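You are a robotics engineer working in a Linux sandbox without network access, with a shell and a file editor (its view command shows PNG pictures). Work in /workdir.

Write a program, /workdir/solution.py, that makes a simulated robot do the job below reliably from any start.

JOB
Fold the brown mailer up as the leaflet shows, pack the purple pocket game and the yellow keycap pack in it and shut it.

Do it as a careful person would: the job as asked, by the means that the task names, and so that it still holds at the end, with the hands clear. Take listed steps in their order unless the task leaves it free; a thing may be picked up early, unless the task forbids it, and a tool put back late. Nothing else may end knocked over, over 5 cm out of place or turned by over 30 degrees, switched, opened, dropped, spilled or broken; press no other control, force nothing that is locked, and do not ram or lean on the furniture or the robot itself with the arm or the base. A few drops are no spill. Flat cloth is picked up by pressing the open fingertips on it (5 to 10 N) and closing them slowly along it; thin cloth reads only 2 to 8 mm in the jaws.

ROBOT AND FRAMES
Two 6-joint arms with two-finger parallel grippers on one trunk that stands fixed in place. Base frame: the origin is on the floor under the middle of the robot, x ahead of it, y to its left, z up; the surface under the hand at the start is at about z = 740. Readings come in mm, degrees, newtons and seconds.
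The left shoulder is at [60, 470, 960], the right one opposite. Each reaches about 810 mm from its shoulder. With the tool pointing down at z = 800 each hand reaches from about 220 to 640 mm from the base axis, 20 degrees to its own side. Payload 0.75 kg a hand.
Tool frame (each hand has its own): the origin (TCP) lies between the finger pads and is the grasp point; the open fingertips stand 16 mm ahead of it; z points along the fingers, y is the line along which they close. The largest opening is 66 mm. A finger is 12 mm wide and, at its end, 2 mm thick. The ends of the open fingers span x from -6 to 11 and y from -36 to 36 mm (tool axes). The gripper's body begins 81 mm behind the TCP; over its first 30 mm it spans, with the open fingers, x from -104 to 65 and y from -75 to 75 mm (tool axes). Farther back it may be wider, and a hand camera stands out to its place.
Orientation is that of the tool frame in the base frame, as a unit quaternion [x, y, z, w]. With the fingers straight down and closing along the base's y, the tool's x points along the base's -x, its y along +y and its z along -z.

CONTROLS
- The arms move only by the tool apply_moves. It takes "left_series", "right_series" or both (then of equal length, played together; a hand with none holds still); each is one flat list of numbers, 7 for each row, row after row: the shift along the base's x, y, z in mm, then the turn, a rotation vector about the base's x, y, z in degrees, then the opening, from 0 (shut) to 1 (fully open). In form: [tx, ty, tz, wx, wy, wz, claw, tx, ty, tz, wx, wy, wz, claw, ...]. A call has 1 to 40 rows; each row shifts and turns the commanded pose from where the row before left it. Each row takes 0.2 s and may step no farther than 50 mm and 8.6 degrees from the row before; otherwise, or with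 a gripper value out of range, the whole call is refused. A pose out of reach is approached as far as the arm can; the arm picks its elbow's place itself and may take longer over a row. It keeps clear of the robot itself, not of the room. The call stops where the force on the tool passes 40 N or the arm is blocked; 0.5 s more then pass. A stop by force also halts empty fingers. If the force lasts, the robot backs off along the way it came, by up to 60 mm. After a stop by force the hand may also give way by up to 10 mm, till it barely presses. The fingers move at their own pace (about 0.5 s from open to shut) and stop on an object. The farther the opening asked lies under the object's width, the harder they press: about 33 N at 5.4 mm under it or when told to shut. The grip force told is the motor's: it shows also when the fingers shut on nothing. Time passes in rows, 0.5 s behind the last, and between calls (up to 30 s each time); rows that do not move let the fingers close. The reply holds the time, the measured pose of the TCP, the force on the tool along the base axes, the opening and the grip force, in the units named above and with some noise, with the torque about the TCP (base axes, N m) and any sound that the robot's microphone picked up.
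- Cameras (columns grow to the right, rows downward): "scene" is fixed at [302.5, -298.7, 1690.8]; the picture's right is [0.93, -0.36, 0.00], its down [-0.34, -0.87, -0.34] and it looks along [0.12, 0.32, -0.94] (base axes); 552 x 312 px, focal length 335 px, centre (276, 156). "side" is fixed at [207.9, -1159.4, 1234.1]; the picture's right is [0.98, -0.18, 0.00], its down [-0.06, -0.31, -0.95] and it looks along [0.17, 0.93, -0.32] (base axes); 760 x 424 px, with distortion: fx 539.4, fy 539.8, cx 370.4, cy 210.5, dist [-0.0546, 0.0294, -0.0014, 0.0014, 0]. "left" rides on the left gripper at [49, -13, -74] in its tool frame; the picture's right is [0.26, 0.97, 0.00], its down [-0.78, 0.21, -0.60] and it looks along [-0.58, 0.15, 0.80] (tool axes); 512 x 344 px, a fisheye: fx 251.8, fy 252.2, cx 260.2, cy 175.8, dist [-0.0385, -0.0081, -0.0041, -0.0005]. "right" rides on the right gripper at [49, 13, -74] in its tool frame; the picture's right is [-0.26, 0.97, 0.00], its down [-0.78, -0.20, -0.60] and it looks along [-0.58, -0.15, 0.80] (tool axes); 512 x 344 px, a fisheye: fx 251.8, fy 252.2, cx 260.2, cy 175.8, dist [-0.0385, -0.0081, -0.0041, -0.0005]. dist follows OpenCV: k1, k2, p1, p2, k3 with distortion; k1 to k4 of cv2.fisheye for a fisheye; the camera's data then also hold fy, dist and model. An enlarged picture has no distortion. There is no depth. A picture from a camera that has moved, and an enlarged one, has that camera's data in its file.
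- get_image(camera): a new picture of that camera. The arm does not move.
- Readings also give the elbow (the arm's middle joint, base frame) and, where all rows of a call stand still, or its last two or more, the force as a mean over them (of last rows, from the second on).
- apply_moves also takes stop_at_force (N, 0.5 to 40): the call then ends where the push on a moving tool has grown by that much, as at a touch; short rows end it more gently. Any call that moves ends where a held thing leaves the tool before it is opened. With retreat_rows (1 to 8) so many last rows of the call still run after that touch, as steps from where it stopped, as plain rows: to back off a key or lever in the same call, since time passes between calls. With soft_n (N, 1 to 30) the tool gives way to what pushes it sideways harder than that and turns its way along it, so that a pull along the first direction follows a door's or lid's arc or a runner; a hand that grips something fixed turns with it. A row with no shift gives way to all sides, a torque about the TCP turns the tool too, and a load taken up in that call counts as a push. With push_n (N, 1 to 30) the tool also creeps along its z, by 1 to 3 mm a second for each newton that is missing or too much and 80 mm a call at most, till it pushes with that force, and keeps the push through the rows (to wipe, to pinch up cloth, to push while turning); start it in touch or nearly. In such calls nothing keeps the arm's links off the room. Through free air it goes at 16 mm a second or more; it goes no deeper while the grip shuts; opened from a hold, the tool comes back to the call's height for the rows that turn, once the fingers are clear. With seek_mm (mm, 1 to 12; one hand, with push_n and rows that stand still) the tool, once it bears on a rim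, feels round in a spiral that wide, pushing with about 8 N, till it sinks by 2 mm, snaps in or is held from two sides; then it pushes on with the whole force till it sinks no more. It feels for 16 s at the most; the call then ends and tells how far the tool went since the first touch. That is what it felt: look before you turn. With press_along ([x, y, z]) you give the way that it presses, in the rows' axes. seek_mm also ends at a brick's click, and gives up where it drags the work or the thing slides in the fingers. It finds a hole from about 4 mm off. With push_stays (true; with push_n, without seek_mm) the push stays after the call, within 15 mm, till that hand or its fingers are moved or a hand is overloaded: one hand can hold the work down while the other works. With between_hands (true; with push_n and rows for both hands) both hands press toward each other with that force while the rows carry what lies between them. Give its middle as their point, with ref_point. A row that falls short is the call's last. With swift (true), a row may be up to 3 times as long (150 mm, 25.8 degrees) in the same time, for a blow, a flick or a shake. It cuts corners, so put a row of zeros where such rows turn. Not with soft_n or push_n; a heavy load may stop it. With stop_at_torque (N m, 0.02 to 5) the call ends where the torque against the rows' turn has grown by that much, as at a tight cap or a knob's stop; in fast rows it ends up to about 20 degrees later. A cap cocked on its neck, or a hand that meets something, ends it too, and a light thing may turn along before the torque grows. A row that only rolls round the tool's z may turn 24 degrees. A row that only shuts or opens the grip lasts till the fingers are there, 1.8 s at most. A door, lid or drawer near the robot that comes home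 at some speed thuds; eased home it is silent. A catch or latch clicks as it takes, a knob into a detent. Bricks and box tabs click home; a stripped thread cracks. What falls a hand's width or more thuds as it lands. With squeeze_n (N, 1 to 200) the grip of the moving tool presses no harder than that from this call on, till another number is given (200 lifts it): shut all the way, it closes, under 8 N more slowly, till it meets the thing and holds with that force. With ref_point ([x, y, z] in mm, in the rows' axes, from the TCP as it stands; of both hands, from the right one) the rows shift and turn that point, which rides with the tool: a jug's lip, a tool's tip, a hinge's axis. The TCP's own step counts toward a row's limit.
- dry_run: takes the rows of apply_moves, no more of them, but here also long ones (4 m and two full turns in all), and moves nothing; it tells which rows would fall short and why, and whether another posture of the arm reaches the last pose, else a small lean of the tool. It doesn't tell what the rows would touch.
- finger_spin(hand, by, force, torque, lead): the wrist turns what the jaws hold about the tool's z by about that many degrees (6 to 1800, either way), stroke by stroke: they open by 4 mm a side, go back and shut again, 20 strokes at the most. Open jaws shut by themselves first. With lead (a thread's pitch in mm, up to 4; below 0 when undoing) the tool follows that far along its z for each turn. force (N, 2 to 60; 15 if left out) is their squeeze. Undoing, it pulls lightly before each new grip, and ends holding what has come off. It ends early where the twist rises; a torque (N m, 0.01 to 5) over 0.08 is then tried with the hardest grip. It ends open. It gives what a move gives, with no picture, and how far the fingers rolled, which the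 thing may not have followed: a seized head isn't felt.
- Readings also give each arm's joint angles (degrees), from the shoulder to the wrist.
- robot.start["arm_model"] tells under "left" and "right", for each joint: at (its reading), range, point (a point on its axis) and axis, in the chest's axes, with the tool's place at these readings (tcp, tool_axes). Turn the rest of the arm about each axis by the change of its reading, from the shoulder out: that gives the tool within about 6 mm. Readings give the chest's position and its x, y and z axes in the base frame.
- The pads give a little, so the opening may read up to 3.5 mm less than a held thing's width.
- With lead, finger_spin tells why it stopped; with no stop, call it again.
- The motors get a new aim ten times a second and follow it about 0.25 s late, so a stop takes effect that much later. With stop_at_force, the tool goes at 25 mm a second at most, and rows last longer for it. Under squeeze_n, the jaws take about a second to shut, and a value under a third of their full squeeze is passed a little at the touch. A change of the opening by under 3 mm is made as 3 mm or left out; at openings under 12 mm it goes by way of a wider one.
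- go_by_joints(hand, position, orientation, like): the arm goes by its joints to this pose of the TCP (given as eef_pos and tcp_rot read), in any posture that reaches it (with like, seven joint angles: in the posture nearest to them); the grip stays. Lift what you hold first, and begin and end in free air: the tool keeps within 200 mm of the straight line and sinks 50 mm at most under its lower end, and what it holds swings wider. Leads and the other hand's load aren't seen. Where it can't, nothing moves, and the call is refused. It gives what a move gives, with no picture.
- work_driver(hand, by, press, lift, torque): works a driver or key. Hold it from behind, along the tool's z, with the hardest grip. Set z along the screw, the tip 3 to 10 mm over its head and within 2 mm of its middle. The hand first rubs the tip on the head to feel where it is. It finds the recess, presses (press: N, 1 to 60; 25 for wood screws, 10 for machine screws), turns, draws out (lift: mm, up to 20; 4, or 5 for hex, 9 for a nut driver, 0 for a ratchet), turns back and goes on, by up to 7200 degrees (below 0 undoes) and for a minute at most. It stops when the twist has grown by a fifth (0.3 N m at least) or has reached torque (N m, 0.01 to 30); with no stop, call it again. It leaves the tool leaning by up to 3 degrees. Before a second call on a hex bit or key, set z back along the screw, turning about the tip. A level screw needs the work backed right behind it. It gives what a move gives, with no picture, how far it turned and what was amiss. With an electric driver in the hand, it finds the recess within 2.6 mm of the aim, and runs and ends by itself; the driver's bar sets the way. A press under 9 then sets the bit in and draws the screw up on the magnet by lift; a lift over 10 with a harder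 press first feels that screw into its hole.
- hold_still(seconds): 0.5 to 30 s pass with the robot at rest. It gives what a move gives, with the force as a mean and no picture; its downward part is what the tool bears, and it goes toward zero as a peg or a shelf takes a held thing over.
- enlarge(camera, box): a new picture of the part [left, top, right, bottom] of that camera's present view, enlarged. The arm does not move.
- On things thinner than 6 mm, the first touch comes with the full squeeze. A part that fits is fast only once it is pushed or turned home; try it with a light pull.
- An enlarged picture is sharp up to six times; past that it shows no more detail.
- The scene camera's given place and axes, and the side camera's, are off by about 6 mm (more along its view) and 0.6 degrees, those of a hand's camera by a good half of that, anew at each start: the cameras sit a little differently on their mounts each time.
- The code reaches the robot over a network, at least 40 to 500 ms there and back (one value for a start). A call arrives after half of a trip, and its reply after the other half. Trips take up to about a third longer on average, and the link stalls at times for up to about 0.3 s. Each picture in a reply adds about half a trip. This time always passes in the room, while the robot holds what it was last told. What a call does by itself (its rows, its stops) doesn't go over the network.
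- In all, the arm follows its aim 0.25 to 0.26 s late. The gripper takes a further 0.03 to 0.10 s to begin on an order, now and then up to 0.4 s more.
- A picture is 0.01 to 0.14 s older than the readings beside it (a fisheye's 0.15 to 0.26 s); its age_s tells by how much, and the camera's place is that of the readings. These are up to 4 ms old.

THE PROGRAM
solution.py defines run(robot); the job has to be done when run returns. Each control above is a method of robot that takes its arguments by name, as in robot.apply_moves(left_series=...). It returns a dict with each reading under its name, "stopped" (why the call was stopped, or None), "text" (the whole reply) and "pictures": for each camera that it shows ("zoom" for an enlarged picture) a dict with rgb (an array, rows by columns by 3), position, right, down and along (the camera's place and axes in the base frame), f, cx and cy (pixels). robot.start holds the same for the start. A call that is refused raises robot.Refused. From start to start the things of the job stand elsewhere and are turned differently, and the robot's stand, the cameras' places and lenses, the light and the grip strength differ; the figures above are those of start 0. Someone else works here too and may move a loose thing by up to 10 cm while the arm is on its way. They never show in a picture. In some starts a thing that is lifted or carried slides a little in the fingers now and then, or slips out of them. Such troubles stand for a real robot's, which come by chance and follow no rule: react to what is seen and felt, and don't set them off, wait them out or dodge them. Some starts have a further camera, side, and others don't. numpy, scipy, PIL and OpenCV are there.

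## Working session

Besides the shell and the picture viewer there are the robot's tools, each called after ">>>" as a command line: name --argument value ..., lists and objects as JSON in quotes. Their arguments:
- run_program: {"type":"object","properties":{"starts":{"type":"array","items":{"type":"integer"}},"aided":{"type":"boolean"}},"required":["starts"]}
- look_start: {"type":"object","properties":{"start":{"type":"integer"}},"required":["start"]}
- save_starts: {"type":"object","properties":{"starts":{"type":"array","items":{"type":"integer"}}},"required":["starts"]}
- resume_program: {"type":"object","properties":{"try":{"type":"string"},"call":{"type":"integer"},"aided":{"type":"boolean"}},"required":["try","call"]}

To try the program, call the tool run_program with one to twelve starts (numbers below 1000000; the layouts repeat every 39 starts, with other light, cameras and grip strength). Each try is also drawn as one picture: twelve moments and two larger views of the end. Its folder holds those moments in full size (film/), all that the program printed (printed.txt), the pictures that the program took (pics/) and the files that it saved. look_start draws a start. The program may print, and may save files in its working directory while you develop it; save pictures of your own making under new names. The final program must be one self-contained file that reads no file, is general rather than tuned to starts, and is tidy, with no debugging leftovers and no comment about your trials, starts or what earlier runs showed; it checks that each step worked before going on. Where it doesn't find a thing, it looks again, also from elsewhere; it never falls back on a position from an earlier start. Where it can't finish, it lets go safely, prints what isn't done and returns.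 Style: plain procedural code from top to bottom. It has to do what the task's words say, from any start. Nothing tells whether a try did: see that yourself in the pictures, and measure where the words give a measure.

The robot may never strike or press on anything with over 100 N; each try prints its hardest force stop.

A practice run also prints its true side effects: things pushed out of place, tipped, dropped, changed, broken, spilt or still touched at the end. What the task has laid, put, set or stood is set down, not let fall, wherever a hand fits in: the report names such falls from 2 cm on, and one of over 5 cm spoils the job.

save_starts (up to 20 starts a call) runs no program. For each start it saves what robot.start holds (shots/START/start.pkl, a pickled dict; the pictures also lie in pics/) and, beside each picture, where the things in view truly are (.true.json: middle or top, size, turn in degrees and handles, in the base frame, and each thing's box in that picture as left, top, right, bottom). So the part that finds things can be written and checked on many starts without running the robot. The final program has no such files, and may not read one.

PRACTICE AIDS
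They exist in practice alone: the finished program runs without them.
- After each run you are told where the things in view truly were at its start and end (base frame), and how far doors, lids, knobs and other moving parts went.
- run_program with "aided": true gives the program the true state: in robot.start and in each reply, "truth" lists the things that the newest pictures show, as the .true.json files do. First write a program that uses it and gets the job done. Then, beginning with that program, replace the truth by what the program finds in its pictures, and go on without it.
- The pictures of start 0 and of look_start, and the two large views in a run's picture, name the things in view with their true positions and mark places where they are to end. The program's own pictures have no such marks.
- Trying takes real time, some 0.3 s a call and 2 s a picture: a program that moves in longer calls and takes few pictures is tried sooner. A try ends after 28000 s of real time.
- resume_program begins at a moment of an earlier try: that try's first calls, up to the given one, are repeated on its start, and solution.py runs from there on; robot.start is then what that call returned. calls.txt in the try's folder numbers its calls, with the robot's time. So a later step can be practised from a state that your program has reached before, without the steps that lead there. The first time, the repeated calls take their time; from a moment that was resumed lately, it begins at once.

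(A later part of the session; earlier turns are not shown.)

```bash
cd /workdir; ls dev; wc -l dev/*.py
```

```text
D.pkl
arm1.py
arm2.py
cal1.py
cal2.py
cal3.py
cal4.py
cal5.py
cal6.py
dbg.py
e1.py
e10.py
e11.py
e12.py
e13.py
e14.py
e15.py
e16.py
e17.py
e18.py
e19.py
e2.py
e20.py
e21.py
e22.py
e23.py
e24.py
e25.py
e26.py
e3.py
e4.py
e5.py
e6.py
e7.py
e8.py
e9.py
ears.py
fr.pkl
geo.py
lib0.py
lid.py
m.png
mk.sh
mont.py
old_p3.py
outl.py
p1_model.py
p2_vision.py
p3_arm.py
p4_moves.py
plt.py
rect.png
side.py
t.py
t2.py
tab.py
    47 dev/arm1.py
    19 dev/arm2.py
    37 dev/cal1.py
    42 dev/cal2.py
    27 dev/cal3.py
    18 dev/cal4.py
    17 dev/cal5.py
    18 dev/cal6.py
    67 dev/dbg.py
    17 dev/e1.py
    14 dev/e10.py
    31 dev/e11.py
    26 dev/e12.py
    19 dev/e13.py
    26 dev/e14.py
    37 dev/e15.py
    49 dev/e16.py
    13 dev/e17.py
    28 dev/e18.py
    42 dev/e19.py
    31 dev/e2.py
    12 dev/e20.py
    32 dev/e21.py
    32 dev/e22.py
    24 dev/e23.py
    12 dev/e24.py
    11 dev/e25.py
    11 dev/e26.py
    14 dev/e3.py
    19 dev/e4.py
    31 dev/e5.py
    26 dev/e6.py
    15 dev/e7.py
    19 dev/e8.py
    28 dev/e9.py
    32 dev/ears.py
    80 dev/geo.py
    59 dev/lib0.py
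    74 dev/lid.py
    11 dev/mont.py
   152 dev/old_p3.py
    31 dev/outl.py
   165 dev/p1_model.py
   147 dev/p2_vision.py
   242 dev/p3_arm.py
   105 dev/p4_moves.py
    13 dev/plt.py
    60 dev/side.py
    13 dev/t.py
     8 dev/t2.py
     8 dev/tab.py
  2111 total
```

```bash
cd /workdir/dev; cat p1_model.py; cat p3_arm.py
```

```text
import re

import cv2
import numpy as np
from scipy.spatial.transform import Rotation as Rot

TABLE = 740.0
CARD = 3.0
HANDS = ("left", "right")
SIDE = {"left": 1, "right": -1}


# ---------------------------------------------------------------- geometry

def rx(degrees):
    return Rot.from_euler("x", degrees, degrees=True).as_matrix()


def ry(degrees):
    return Rot.from_euler("y", degrees, degrees=True).as_matrix()


def rz(degrees):
    return Rot.from_euler("z", degrees, degrees=True).as_matrix()


def turn(vector):
    """Rotation matrix of a rotation vector in degrees."""
    return cv2.Rodrigues(np.radians(np.asarray(vector, float)))[0]


def turn_vector(matrix):
    return np.degrees(Rot.from_matrix(matrix).as_rotvec())


def frame(position=(0, 0, 0), rotation=np.eye(3)):
    pose = np.eye(4)
    pose[:3, :3] = rotation
    pose[:3, 3] = position
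    return pose


def hinge(point, axis, degrees):
    rotation = turn(np.asarray(axis, float) * degrees)
    return frame(point - rotation @ point, rotation)


def carry(pose, points):
    return np.asarray(points, float) @ pose[:3, :3].T + pose[:3, 3]


def inverse(pose):
    return frame(-pose[:3, :3].T @ pose[:3, 3], pose[:3, :3].T)


def on_table(place):
    """Frame of a thing that lies on the table at (x, y, yaw)."""
    return frame((place[0], place[1], TABLE), rz(place[2]))


# ---------------------------------------------------------------- the mailer's die-cut
# Mailer frame: u runs from the front wall to the lid, v to the left, z up from the table.

def make_panels():
    """Name -> (parent, point on the crease, axis of folding, outline in the flat blank)."""
    def both(half):
        return half + [(u, -v) for u, v in half[::-1]]

    def fore_aft(half):
        return half + [(-u, v) for u, v in half[::-1]]

    listed = [
        ("base", None, (0, 0), (1, 0), both([(52.5, 83.2), (-52.5, 83.2)])),
        ("front", "base", (-52.5, 0), (-1, 0),
         both([(-52.5, 80), (-109.5, 80), (-109.5, 10.5), (-103.5, 8.5), (-99.5, 3)])),
        ("back", "base", (52.5, 0), (1, 0), both([(109.5, 80), (52.5, 80)])),
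        ("lid", "back", (109.5, 0), (1, 0), both([(211.2, 72.5), (109.5, 72.5)])),
        ("flap", "lid", (211.2, 0), (1, 0),
         both([(261.7, 45), (260, 53.3), (254.3, 61.7), (247.5, 65.8), (241, 67.2), (211.2, 67.2)])),
    ]
    ear = [(107, 80), (105.6, 103.2), (91.5, 127.7), (60, 127.7), (55.3, 123.3), (55.3, 80)]
    for hand, s in SIDE.items():
        for name, parent, crease, outline in (
            ("front ear", "front", 80, [(-u, v) for u, v in ear]),
            ("back ear", "back", 80, ear),
            ("outer", "base", 83.2, fore_aft([(52.5, 83.2), (54, 89), (54, 140.3)])),
            ("top", hand + " outer", 140.3, fore_aft([(49.7, 140.3), (49.4, 147.1)])),
            ("inner", hand + " top", 147.1,
             fore_aft([(49.4, 147.1), (46.4, 201.7), (38.3, 201.7), (35.5, 204.5), (19.5, 204.5), (16.5, 201.7)])),
            ("wing", "lid", 72.3,
             [(204.5, 72.3), (187.7, 119.5), (155.6, 119.5), (143, 112.4), (131.6, 104), (122.3, 94.8),
              (115.7, 85.3), (112, 76), (111.7, 72.3)]),
        ):
            listed.append((hand + " " + name, parent, (0, s * crease), (0, s), [(u, s * v) for u, v in outline]))
    return {name: (parent, np.array([*point, CARD / 2]), np.cross([*away, 0], [0, 0, 1.0]), np.array(outline, float))
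            for name, parent, point, away, outline in listed}


PANELS = make_panels()
SLOTS = [np.array([(u + du, v + dv) for du, dv in ((11, 2.3), (11, -2.3), (-11, -2.3), (-11, 2.3))])
         for u in (27.5, -27.5) for v in (76.6, -76.6)]


def panel_frames(folds):
    """Where each panel lies in the mailer frame, given the creases' angles."""
    frames = {}
    for name, (parent, point, axis, _) in PANELS.items():
        frames[name] = frames[parent] @ hinge(point, axis, folds.get(name, 0.0)) if parent else np.eye(4)
    return frames


def rim_samples(outline, low, high, spacing):
    """Points along both rims of a plate, each with the direction of its edge."""
    points, tangents = [], []
    for a, b in zip(outline, np.roll(outline, -1, 0)):
        length = np.linalg.norm(b - a)
        count = int(round(length / spacing))
        for k in range(count):
            for z in (low, high):
                points.append([*(a + (b - a) * (k + 0.5) / count), z])
                tangents.append([*((b - a) / length), 0])
    return np.array(points), np.array(tangents)


RIMS = {name: rim_samples(panel[3], 0, CARD, 5.0) for name, panel in PANELS.items()}


# ---------------------------------------------------------------- cameras

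def camera_frame(picture):
    axes = np.column_stack([picture["right"], picture["down"], picture["along"]])
    left, _, right = np.linalg.svd(axes)
    return frame(picture["position"], left @ right)


def pixels(picture, local):
    """Pixels of points that are given in the camera's own frame."""
    x, y, z = np.moveaxis(np.asarray(local, float), -1, 0)
    k = picture.get("dist")
    if picture.get("model") == "fisheye":
        radius = np.hypot(x, y) + 1e-9
        angle = np.minimum(np.arctan2(radius, z), 1.45)
        t = angle ** 2
        scale = angle * (1 + t * (k[0] + t * (k[1] + t * (k[2] + t * k[3])))) / radius
        a, b = x * scale, y * scale
    else:
        z = np.maximum(z, 1.0)
        a, b = x / z, y / z
        if k is not None:
            t = np.minimum(a * a + b * b, 2.0)
            scale = 1 + t * (k[0] + t * (k[1] + t * k[4]))
            a, b = (a * scale + 2 * k[2] * a * b + k[3] * (t + 2 * a * a),
                    b * scale + k[2] * (t + 2 * b * b) + 2 * k[3] * a * b)
    return np.stack([a * picture["f"] + picture["cx"], b * picture.get("fy", picture["f"]) + picture["cy"]], -1)


def sample(image, places):
    places = np.clip(places, -9, 9999).astype(np.float32)
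    return cv2.remap(image, places[..., 0], places[..., 1], cv2.INTER_LINEAR)


def tint(rgb):
    """Above zero on card, below zero on the green table, about zero on the grey robot."""
    rgb = rgb.astype(np.float32)
    return (rgb[..., 0] - rgb[..., 1]) / (rgb.sum(-1) + 30)


# ---------------------------------------------------------------- the arms
# A hand's pose is that of its fingertips; "true" joint angles are the readings plus their offsets.

JOINTS = [0, 1, 3, 4, 5, 6]
FRICTION = np.array([0.17, 1.0, 0.38, 0.17, 0.2, 0.21])     # degrees by which a joint trails its aim
STIFFNESS = np.array([43, 265, 227, 78, 37, 10.4])          # N m per radian
TIP = frame((0, 0, 16))
DOWN = np.diag([-1.0, 1.0, -1.0])
WIDEST = 66.0


def new_state(robot):
    start = robot.start
    state = {"robot": robot, "reply": start, "start": start, "folds": {}}
    for key in ("chain", "offset", "mount", "opening", "command", "doubt", "weight", "last"):
        state[key] = {}
    chest = frame(start["chest position"], np.array(start["chest axes"]).T)
    for hand in HANDS:
        model = start["arm_model"][hand]
        axes = np.array(model["axis"])[JOINTS]
        left, _, right = np.linalg.svd(np.array(model["tool_axes"]).T)
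        state["chain"][hand] = {
            "at": np.array(model["at"])[JOINTS], "range": np.array(model["range"])[JOINTS],
            "points": carry(chest, np.array(model["point"])[JOINTS]),
            "axes": axes / np.linalg.norm(axes, axis=1, keepdims=True) @ chest[:3, :3].T,
            "tip": chest @ frame(model["tcp"], left @ right) @ TIP}
        state["offset"][hand] = np.zeros(6)
        state["mount"][hand] = np.zeros(6)
        state["opening"][hand] = WIDEST
        state["weight"][hand] = 1.0
        guess_command(state, hand)
    return state


def forward(chain, angles):
    """Pose of the fingertips, its change per radian of each joint, and the places of the joints."""
    pose, points, axes = np.eye(4), [], []
    for point, axis, angle in zip(chain["points"], chain["axes"], angles - chain["at"]):
        points.append(pose[:3, :3] @ point + pose[:3, 3])
        axes.append(pose[:3, :3] @ axis)
        pose = pose @ hinge(point, axis, angle)
    pose = pose @ chain["tip"]
    axes, points = np.array(axes), np.array(points)
    return pose, np.vstack([np.cross(axes, pose[:3, 3] - points).T, axes.T]), points


def sag(chain, angles):
    """Degrees by which the arm's weight pulls each joint off its aim."""
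    pose, jacobian, points = forward(chain, angles)
    levers = np.tile(27.0 * pose[:3, 2], (6, 1))
    levers[:2] += 1.02 * (points[2] - points[:2])
    levers[:3] += 0.8 * (points[4] - points[:3])
    return np.degrees((jacobian[3:].T * np.cross(levers, [0, 0, -9.81e-3])).sum(1) / STIFFNESS)


def solve_joints(chain, goal, angles):
    """Joint angles for a pose; out of reach the hand leans rather than fall short."""
    weights = np.array([1, 1, 1, 60, 60, 60.0])
    low, high = chain["range"][:, 0] + 4, chain["range"][:, 1] - 4
    low[2] = 26
    angles = np.clip(angles, low, high)
    for _ in range(25):
        pose, jacobian, _ = forward(chain, angles)
        miss = weights * np.r_[goal[:3, 3] - pose[:3, 3], cv2.Rodrigues(goal[:3, :3] @ pose[:3, :3].T)[0][:, 0]]
        slope = jacobian * weights[:, None]
        for _ in range(2):
            step = np.degrees(np.linalg.solve(slope.T @ slope + 4.0 * np.eye(6), slope.T @ miss))
            slope[:, ((angles <= low) & (step < 0)) | ((angles >= high) & (step > 0))] = 0
        angles = np.clip(angles + step * min(1, 15 / (np.abs(step).max() + 1e-9)), low, high)
        if np.abs(step).max() < 0.01:
            break
    return angles


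def posture(chain, goal):
    """The joint angles for a pose, with the wrist bent the usual way."""
    guess = np.array([45.0, 40, 100, 0, 55, 0])
    for _ in range(3):
        points = forward(chain, guess)[2]
        wrist = np.linalg.norm(forward(chain, guess)[0][:3, 3] - points[4])
        miss = goal[:3, 3] - wrist * goal[:3, 2] - points[4]
        axes = forward(chain, guess)[1][3:, :3].T
        guess[:3] += np.clip(np.degrees(np.linalg.lstsq(np.cross(axes, points[4] - points[:3]).T, miss, rcond=0.02)[0]), -25, 25)
    tries = [np.r_[guess[:3], forearm, bend, roll] for forearm in range(-60, 151, 30) for bend in (30, 70)
             for roll in range(-160, 161, 40)]
    return solve_joints(chain, goal, max(tries, key=lambda q: (forward(chain, q)[0][:3, :3] * goal[:3, :3]).sum()))


def read_joints(state, hand):
    return np.array(state["reply"][hand + "_joint angles"], float)[JOINTS]


def hand_pose(state, hand):
    """Where the fingertips truly are."""
    return forward(state["chain"][hand], read_joints(state, hand) + state["offset"][hand])[0]


def guess_command(state, hand):
    """Takes the commanded pose, which no reading tells, to be the one that holds the arm where it is."""
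    chain, angles = state["chain"][hand], read_joints(state, hand)
    state["command"][hand] = forward(chain, angles - state["weight"][hand] * sag(chain, angles))[0] @ inverse(TIP)
    state["doubt"][hand] = np.diag(np.array([4, 4, 5, 0.7, 0.7, 0.7, 0.15]) ** 2)
    state["last"][hand] = None


def learn_command(state, hand, expected, trusted):
    """Kalman step for the commanded pose and the arm's weight, from where a free move has ended."""
    chain, angles = state["chain"][hand], read_joints(state, hand)
    pose, jacobian, _ = forward(chain, angles)
    effect = np.zeros((6, 6))
    effect[:3, :3] = np.eye(3)
    effect[3:, 3:] = np.radians(pose[:3, :3])
    effect[:3, 3:] = np.cross(effect[3:, 3:].T, pose[:3, :3] @ TIP[:3, 3]).T
    slope = np.column_stack([np.degrees(np.linalg.pinv(jacobian) @ effect), sag(chain, angles)])
    noise = np.array([0.12, 0.14, 0.14, 0.2, 0.2, 0.2]) * np.where(trusted, 1, 20)
    noise[[3, 5]] /= max(abs(np.sin(np.radians(angles[4]))), 0.01)
    doubt = state["doubt"][hand] + np.diag(np.array([0.1, 0.1, 0.1, 0.02, 0.02, 0.02, 0]) ** 2)
    spread = slope @ doubt @ slope.T + np.diag(noise ** 2)
    miss = angles - expected
    surprise = miss @ np.linalg.solve(spread, miss) / 15
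    gain = doubt @ slope.T @ np.linalg.inv(spread + max(surprise - 1, 0) * np.diag(noise ** 2))
    change, command = gain @ miss, state["command"][hand]
    state["doubt"][hand] = (np.eye(7) - gain @ slope) @ doubt
    state["command"][hand] = frame(command[:3, 3] + change[:3], command[:3, :3] @ turn(change[3:6]))
    state["weight"][hand] += change[6]


def between(start, goal, count):
    spin = turn_vector(goal[:3, :3] @ start[:3, :3].T)
    return [frame(start[:3, 3] + (goal[:3, 3] - start[:3, 3]) * k / count, turn(spin * k / count) @ start[:3, :3])
            for k in range(1, count + 1)]


def rows_needed(start, goal, step):
    spin = np.linalg.norm(turn_vector(goal[:3, :3] @ start[:3, :3].T))
    return int(max(1, np.ceil(np.linalg.norm(goal[:3, 3] - start[:3, 3]) / step), np.ceil(spin / min(7, step / 2 + 1))))


def by_joints(chain, first, last, step):
    """A straight way for the fingertips on which the wrist turns evenly from one posture to the other."""
    start, goal = forward(chain, first)[0][:3, 3], forward(chain, last)[0][:3, 3]
    count = int(max(np.abs(last - first).max() / 7, np.linalg.norm(goal - start) / step)) + 1
    return [frame(start + (goal - start) * part, forward(chain, first + (last - first) * part)[0][:3, :3])
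            for part in np.arange(1, count) / count]


def row(pose, opening=0.0, force=(0, 0, 0)):
    """A fingertip pose with the opening and the force that the tips are to put on what they touch."""
    return pose, float(opening), np.array(force, float)


def plan_aims(state, hand, path):
    """Joint aims for the rows: each leads its joint by its friction, its weight and the force wanted."""
    chain, offset = state["chain"][hand], state["offset"][hand]
    angles = read_joints(state, hand)
    lead, aims = np.zeros(6), []
    for pose, _, force in path:
        wanted = solve_joints(chain, pose, angles + offset) - offset
        lead = np.clip(lead + 6 * (wanted - angles), -FRICTION, FRICTION)
        angles = wanted
        load = np.degrees(forward(chain, angles + offset)[1][:3].T @ force / 1000 / STIFFNESS)
        rest = angles + load - state["weight"][hand] * sag(chain, angles)
        aims.append(rest + lead)
    return aims + [aims[-1], aims[-1], rest], angles, np.abs(lead) > 0.99 * FRICTION


def play(state, paths, touching, options):
    """Sends the paths to the arms; returns how many of their rows were done."""
    count = len(next(iter(paths.values())))
    plans = {hand: plan_aims(state, hand, path) for hand, path in paths.items()}
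    tools = {hand: [state["command"][hand]] + [forward(state["chain"][hand], aim)[0] @ inverse(TIP) for aim in plan[0]]
             for hand, plan in plans.items()}
    rows, source = {hand: [] for hand in paths}, []
    for k in range(count + 3):
        moves = {hand: np.r_[tool[k + 1][:3, 3] - tool[k][:3, 3],
                             turn_vector(tool[k + 1][:3, :3] @ tool[k][:3, :3].T)] for hand, tool in tools.items()}
        parts = int(max(max(np.linalg.norm(m[:3]) / 48, np.linalg.norm(m[3:]) / 8.3) for m in moves.values())) + 1
        source += [min(k, count - 1)] * parts
        for hand, step in moves.items():
            rows[hand] += [[*(step / parts), np.clip(paths[hand][source[-1]][1] / WIDEST, 0, 1)]] * parts
    for first in range(0, len(source), 40):
        series = {hand + "_series": np.ravel(rows[hand][first:first + 40]).tolist() for hand in rows}
        state["reply"] = state["robot"].apply_moves(**series, **options)
        stopped = state["reply"]["stopped"]
        if "sound" in state["reply"]["text"] or "click" in state["reply"]["text"]: print("   SOUND", prose(state)[:150])  # DEV
        if stopped:
            print("   STOP", stopped[:70])  # DEV
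            number = re.search(r"row (\d+)", stopped)
            done = source[min(first + int(number.group(1)) - 1 if number else first, len(source) - 1)]
            for hand in HANDS:
                guess_command(state, hand)
            for hand, path in paths.items():
                state["opening"][hand] = path[done][1]
            return done
    for hand, (_, wanted, moved) in plans.items():
        state["command"][hand] = tools[hand][-1]
        state["last"][hand] = paths[hand][-1]
        state["opening"][hand] = paths[hand][-1][1]
        if hand not in touching and not paths[hand][-1][2].any():
            learn_command(state, hand, wanted, moved)
    return count


def follow(state, paths, touching=(), carrying=False, **options):
    """Plays rows for one hand or both; a hand in touching may be held up by what it touches."""
    for _ in range(4):
        count = max(len(path) for path in paths.values())
        paths = {hand: list(path) + [path[-1]] * (count - len(path)) for hand, path in paths.items()}
        resting = {hand: [last] for hand, last in state["last"].items() if last and hand not in paths}
        done = play(state, paths, touching, options)
        if done == count:
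            return True
        if carrying or "left the tool" not in state["reply"]["stopped"]:
            break
        paths, touching = {**resting, **{hand: path[done:] for hand, path in paths.items()}}, HANDS
    return False


def route(state, hand, stops, step):
    """Rows from where the hand was last sent through the stops, step mm apart."""
    chain = state["chain"][hand]
    pose, _, force = state["last"][hand] or row(hand_pose(state, hand))
    angles = solve_joints(chain, pose, read_joints(state, hand))
    path = []
    for goal, goal_opening, goal_force in stops:
        poses = between(pose, goal, rows_needed(pose, goal, step))
        if len(poses) > 2 and not np.allclose(pose[:3, :3], goal[:3, :3], atol=0.1):
            first, angles = angles, posture(chain, goal)
            if np.abs(angles - first)[3:].max() > 60:
                poses = by_joints(chain, first, angles, step) + [goal]
        else:
            angles = solve_joints(chain, goal, angles)
        for k, between_pose in enumerate(poses, 1):
            path.append((between_pose, goal_opening, force + (goal_force - force) * k / len(poses)))
        pose, force = goal, goal_force
    return path


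def move(state, step=30, touching=(), **stops):
    return follow(state, {hand: route(state, hand, way, step) for hand, way in stops.items()}, touching)
```

```bash
cd /workdir/dev; cat p4_moves.py; cat lid.py; cat e26.py; cat mk.sh
```

```text
# ---------------------------------------------------------------- poses in the mailer frame

def lean(hand, outward=0.0, away=0.0, roll=0.0):
    """Tool axes: rolled, then leaning away from the robot and out to the hand's own side (degrees)."""
    return rx(-SIDE[hand] * outward) @ ry(away) @ rz(SIDE[hand] * roll) @ DOWN


def finger_at(point, rotation, opening, toward):
    """Pose that puts one fingertip on the point; the other finger lies toward the given direction."""
    side = np.sign(rotation[:, 1] @ np.asarray(toward, float))
    return frame(np.asarray(point, float) + side * rotation[:, 1] * opening / 2, rotation)


def about_crease(name, angle):
    """Motion of a panel, whose parent lies flat, from flat to that angle."""
    return hinge(PANELS[name][1], PANELS[name][2], angle)


def shifted(pose, shift):
    return frame(pose[:3, 3] + np.asarray(shift, float), pose[:3, :3])


def at(state, pose, opening=0.0, force=(0, 0, 0)):
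    """A row whose pose and force are given in the mailer frame."""
    mailer = on_table(state["place"])
    return row(mailer @ pose, opening, mailer[:3, :3] @ np.asarray(force, float))


def steps(*keys, count=6):
    """Values in between the given tuples of numbers."""
    return [value for a, b in zip(keys, keys[1:]) for value in np.linspace(a, b, count + 1)[1:]]


def rest(state, seconds):
    state["reply"] = state["robot"].hold_still(seconds=seconds)


def press_down(state, hand, pose, opening, force):
    """Sets the fingertips down from just above the pose and presses there."""
    path = route(state, hand, [at(state, shifted(pose, (0, 0, 8)), opening)], 8)
    state["last"][hand] = path[-1]
    path += route(state, hand, [at(state, pose, opening)], 3)
    path += [at(state, pose, opening, (0, 0, -force * part)) for part in (0.3, 0.65, 1)]
    return follow(state, {hand: path}, HANDS)


def hook_pose(name, spot, rotation, angle, opening):
    """The inner finger stands on the spot; the hand is turned about it like the panel."""
    axis = PANELS[name][2]
    return finger_at((*spot, CARD - 1), turn(axis * angle) @ rotation, opening, np.cross([0, 0, 1], axis))


def hook(state, hand, name, edge, rotation, angle, gap=5.0):
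    """Raises a flat panel: one fingertip pins the card by the crease, the other lifts the free edge."""
    outward = np.cross([0, 0, 1], PANELS[name][2])
    spot = np.array(edge) + outward[:2] * (gap - WIDEST)
    flat = hook_pose(name, spot, rotation, -2.6, WIDEST)
    move(state, **{hand: [at(state, shifted(flat, (0, 0, 30)), WIDEST)]})
    press_down(state, hand, flat, WIDEST, 18); log = [tips(state, hand, outward)]
    path = [at(state, shifted(flat, -outward * gap / 2 * part), 15, (0, 0, -18)) for part in (0, 0.3, 0.6, 1, 1)]
    follow(state, {hand: path}, HANDS, squeeze_n=9); log += [tips(state, hand, outward)]
    width = state["reply"][hand + "_width"]
    poses = [hook_pose(name, spot, rotation, a, width) for a, in steps((-2.6,), (angle,), count=11)]
    follow(state, {hand: [at(state, pose, 15, (0, 0, -15)) for pose in poses]}, HANDS); log += [tips(state, hand, outward), now(state, name)]
    rest(state, 4)
    path = [at(state, poses[-1], WIDEST, (0, 0, -8))] * 3
    follow(state, {hand: path + [at(state, shifted(poses[-1], (0, 0, up)), WIDEST) for up in (0, 6, 20, 35)]}, HANDS, squeeze_n=200)
    print('hook', name, *log, 'rest', now(state, name), trueplace(state['reply']))


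def slide(state, hand, grip, opening, goal, also=None):
    """Slides the mailer to the goal under the fingertips, which already press on it."""
    start, goal = np.array(state["place"], float), np.array(goal, float)
    reach = np.linalg.norm(goal[:2] - start[:2]) + 2.5 * abs(goal[2] - start[2])
    paths = {hand: [at(state, grip, opening, (0, 0, -7))]}
    for place in steps(start, goal, count=int(reach / 7) + 2):
        state["place"] = place
        pose = on_table(place) @ grip
        way = pose[:3, 3] - paths[hand][-1][0][:3, 3]
        paths[hand].append(row(pose, opening, 3.5 * way / (np.linalg.norm(way) + 1e-6) + [0, 0, -7]))
        for other, (held, held_opening) in (also or {}).items():
            paths.setdefault(other, []).append(at(state, held, held_opening))
    paths[hand].append(at(state, grip, opening, (0, 0, -7)))
    return follow(state, paths, HANDS)


def wing_grip(hand, back, wing, reach):
    """Jaws astride the hand's own lid wing, with the tips that far from its crease."""
    grip = frame((178, SIDE[hand] * (72.3 + reach), CARD / 2), rz(-SIDE[hand] * 24) @ lean(hand, 90) @ rz(180))
    return panel_frames({"back": back, hand + " wing": wing})[hand + " wing"] @ grip


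WEDGE = np.array([(x * (6 + 0.31 * back) + 1, y * (1.5 + 0.43 * back), -back)
                  for back in range(0, 44, 2) for x in (-1, 0, 1) for y in (-1, 0, 1)])


def against(folds, name, spot, rotation, clear=0.0):
    """Pose of the shut fingers that just touch a panel's outer face, with their tips over the spot."""
    panel = panel_frames(folds)[name]
    local = WEDGE @ (panel[:3, :3].T @ rotation).T + [*spot, 0]
    outline = PANELS[name][3].astype(np.float32)
    depth = max(point[2] for point in local if cv2.pointPolygonTest(outline, tuple(point[:2]), True) > -1)
    return frame(carry(panel, (*spot, -depth - clear)), rotation)
def flap_grip(hand, lid, flap, reach):
    """Jaws astride the tuck flap from the hand's own side, with the tips that far inside its edge."""
    grip = frame((240, SIDE[hand] * 67.2, CARD / 2), rz(-SIDE[hand] * 30) @ lean(hand, 90) @ rz(180)) @ frame((0, 0, reach))
    return panel_frames({"back": 88, "lid": lid, "flap": flap})["flap"] @ grip


def wing_pose(hand, inner, outer, v, z=108, tilt=66, trail=0):
    rotation = rz(SIDE[hand] * -0.6 * trail) @ lean(hand, tilt, 0, -90)
    return finger_at((52.5 + 0.035 * z - inner, SIDE[hand] * v, z), rotation, inner - outer, (1, 0, 0)), inner - outer


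def wing_keys():
    keys = []
    for angle in range(-10, 91, 10):
        radius, height, tilt, trail, opening = (np.interp(angle, (35, 90), ends) for ends in
                                                ((28, 33), (91, 108), (60, 66), (15, 0), (20, 48)))
        inner = radius * np.sin(np.radians(angle))
        keys.append((inner, inner - opening, 73.8 + radius * np.cos(np.radians(angle)), height, tilt, trail))
    return keys


def rim_hold(hand):
    return frame((-24, SIDE[hand] * 76, 63), lean(hand, 40, 0, 90))


def corner_pose(hand, lid, flap, ahead, behind=20, tilt=0):
    """One fingertip on the lid, that far behind the flap's crease, the other on the flap."""
    frames = panel_frames({"back": 88, "lid": lid, "flap": flap})
    rear = carry(frames["lid"], (211.2 - behind, SIDE[hand] * 25, 0))
    front = carry(frames["flap"], (211.2 + ahead, SIDE[hand] * 25, 0))
    chord = rear - front
    pitch = np.degrees(np.arctan2(-chord[2], chord[0]))
    return frame((rear + front) / 2, ry(pitch) @ lean(hand, tilt, 0, -90)), np.linalg.norm(chord)


def lid_pose(hand, lid, pitch, opening, clear=0, tilt=0, behind=20):
    """The rear fingertip on the lid."""
    rear = carry(panel_frames({"back": 88, "lid": lid})["lid"], (211.2 - behind, SIDE[hand] * 25, -clear))
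    return finger_at(rear, ry(pitch) @ lean(hand, tilt, 0, -90), opening, (-1, 0, 0)), opening


def pack(st,h,t,z,u):
    G=frame((0,0,5),lean(h,0,-14,180)); ch=st['chain'][h]
    def cost(yaw):
        q=posture(ch,on_table((*t[:2],yaw))@G); return abs(q[5]+60)+1000*np.linalg.norm(forward(ch,q)[0][:3,:3]-(on_table((0,0,yaw))@G)[:3,:3])
    yaw=min((t[2]+90,t[2]-90),key=cost); g=on_table((*t[:2],yaw))@G
    move(st,30,**{h:[row(shifted(g,(0,0,110)),66),row(shifted(g,(0,0,35)),66)]})
    move(st,8,**{h:[row(g,66)]}); rp(st,'at',h,True)
    follow(st,{h:[row(g,0)]*4},HANDS,squeeze_n=15); rp(st,'grip',h,True)
    B=lambda u,zz,op=0: at(st,frame((u,0,zz))@G,op)
    move(st,25,HANDS,**{h:[row(shifted(g,(0,0,78)),0),at(st,frame((-5,SIDE[h]*150,78))@G,0),B(0,78)]}); rp(st,'over',h,True)
    move(st,8,HANDS,**{h:[B(0,z+4),B(u,z+2),B(u,z-1)]}); rp(st,'down',h,True)
    w=st['reply'][h+'_width']+10
    follow(st,{h:[B(u,z,w)]*3+[B(u,z+k,w) for k in (8,20,45,75,95)]},HANDS,squeeze_n=200)
    move(st,30,**{h:[at(st,frame((-30,SIDE[h]*200,110))@G,w)]})
def fold_flap(st,h,top=122):
    G=lambda f,d,op: at(st,flap_grip(h,0,f,d),op)
    move(st,30,**{h:[G(0,-70,30),G(0,-15,30)]}); st['robot'].get_image(camera='scene')
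    follow(st,{h:[G(0,d,30) for d in (-5,5,12,17)]+[G(0,17,0)]*4},HANDS,squeeze_n=10); rp(st,'pinch',h)
    follow(st,{h:[G(f,17,0) for f, in steps((0,),(top,),count=20)]},HANDS); rp(st,'top',h); wait(st,4)
    follow(st,{h:[G(f,17,0) for f, in steps((top,),(72,),count=8)]},HANDS)
    follow(st,{h:[G(72,d,26) for d in (17,17,10,0,-15,-40,-70)]},HANDS,squeeze_n=200); rp(st,'free',h)
def fold_wing(st,h):
    key=lambda *k: at(st,*wing_pose(h,*k)); arc=wing_keys()
    move(st,30,**{h:[key(-14,-34,190,125,60,15),key(-14,-34,135,95,60,15),key(-14,-34,102,91,60,15)]}); st['robot'].get_image(camera='scene')
    follow(st,{h:[key(*k) for k in arc[:6]]},HANDS); rp(st,'40',h)
    follow(st,{h:[key(*k) for k in arc[6:]]},HANDS); rp(st,'90',h)
    inward=steps(arc[-1][:3],(31,-14,62),(25,-6,52),(19,-1.5,45),(12.3,-1.5,44),count=3)
    follow(st,{h:[key(*k) for k in inward]},HANDS); rp(st,'pinch',h); wait(st,4)
    outward=steps(inward[-1],(26,-1.5,48),(33,-1.5,64),(33,-1.5,76),(30,-4,102),count=3)
    follow(st,{h:[key(*k) for k in outward]+[key(30,-4,135,120),key(30,-4,170,135)]},HANDS); rp(st,'free',h)
def hold_rim(st,h):
    H=rim_hold(h)
    move(st,30,**{h:[at(st,shifted(H,(-10,SIDE[h]*110,60)),40),at(st,shifted(H,(0,0,20)),40)]}); press_down(st,h,H,40,16); rp(st,'hold',h)
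def run(robot):
    st=load(robot,'057','b')
    try:
        st['place']=trueplace(st['reply'])
        pack(st,'left',(437,232,35),3,3)
        pack(st,'right',(402,-379,-41),20,6)
        snap(st,'a','scene',(0,0,60),170); wait(st,.5); rep(st,'packed'); ck(st,'a'); st['place']=trueplace(st['reply'])
        hold_rim(st,'right'); fold_flap(st,'left'); ck(st,'b'); st['place']=trueplace(st['reply'])
        fold_wing(st,'left'); ck(st,'c')
        snap(st,'b','scene',(0,0,60),170)
    finally: dump()
#!/bin/bash
cd /workdir; cat dev/p[0-9]_*.py dev/dbg.py "$@" > solution.py; python3 -m py_compile solution.py
```

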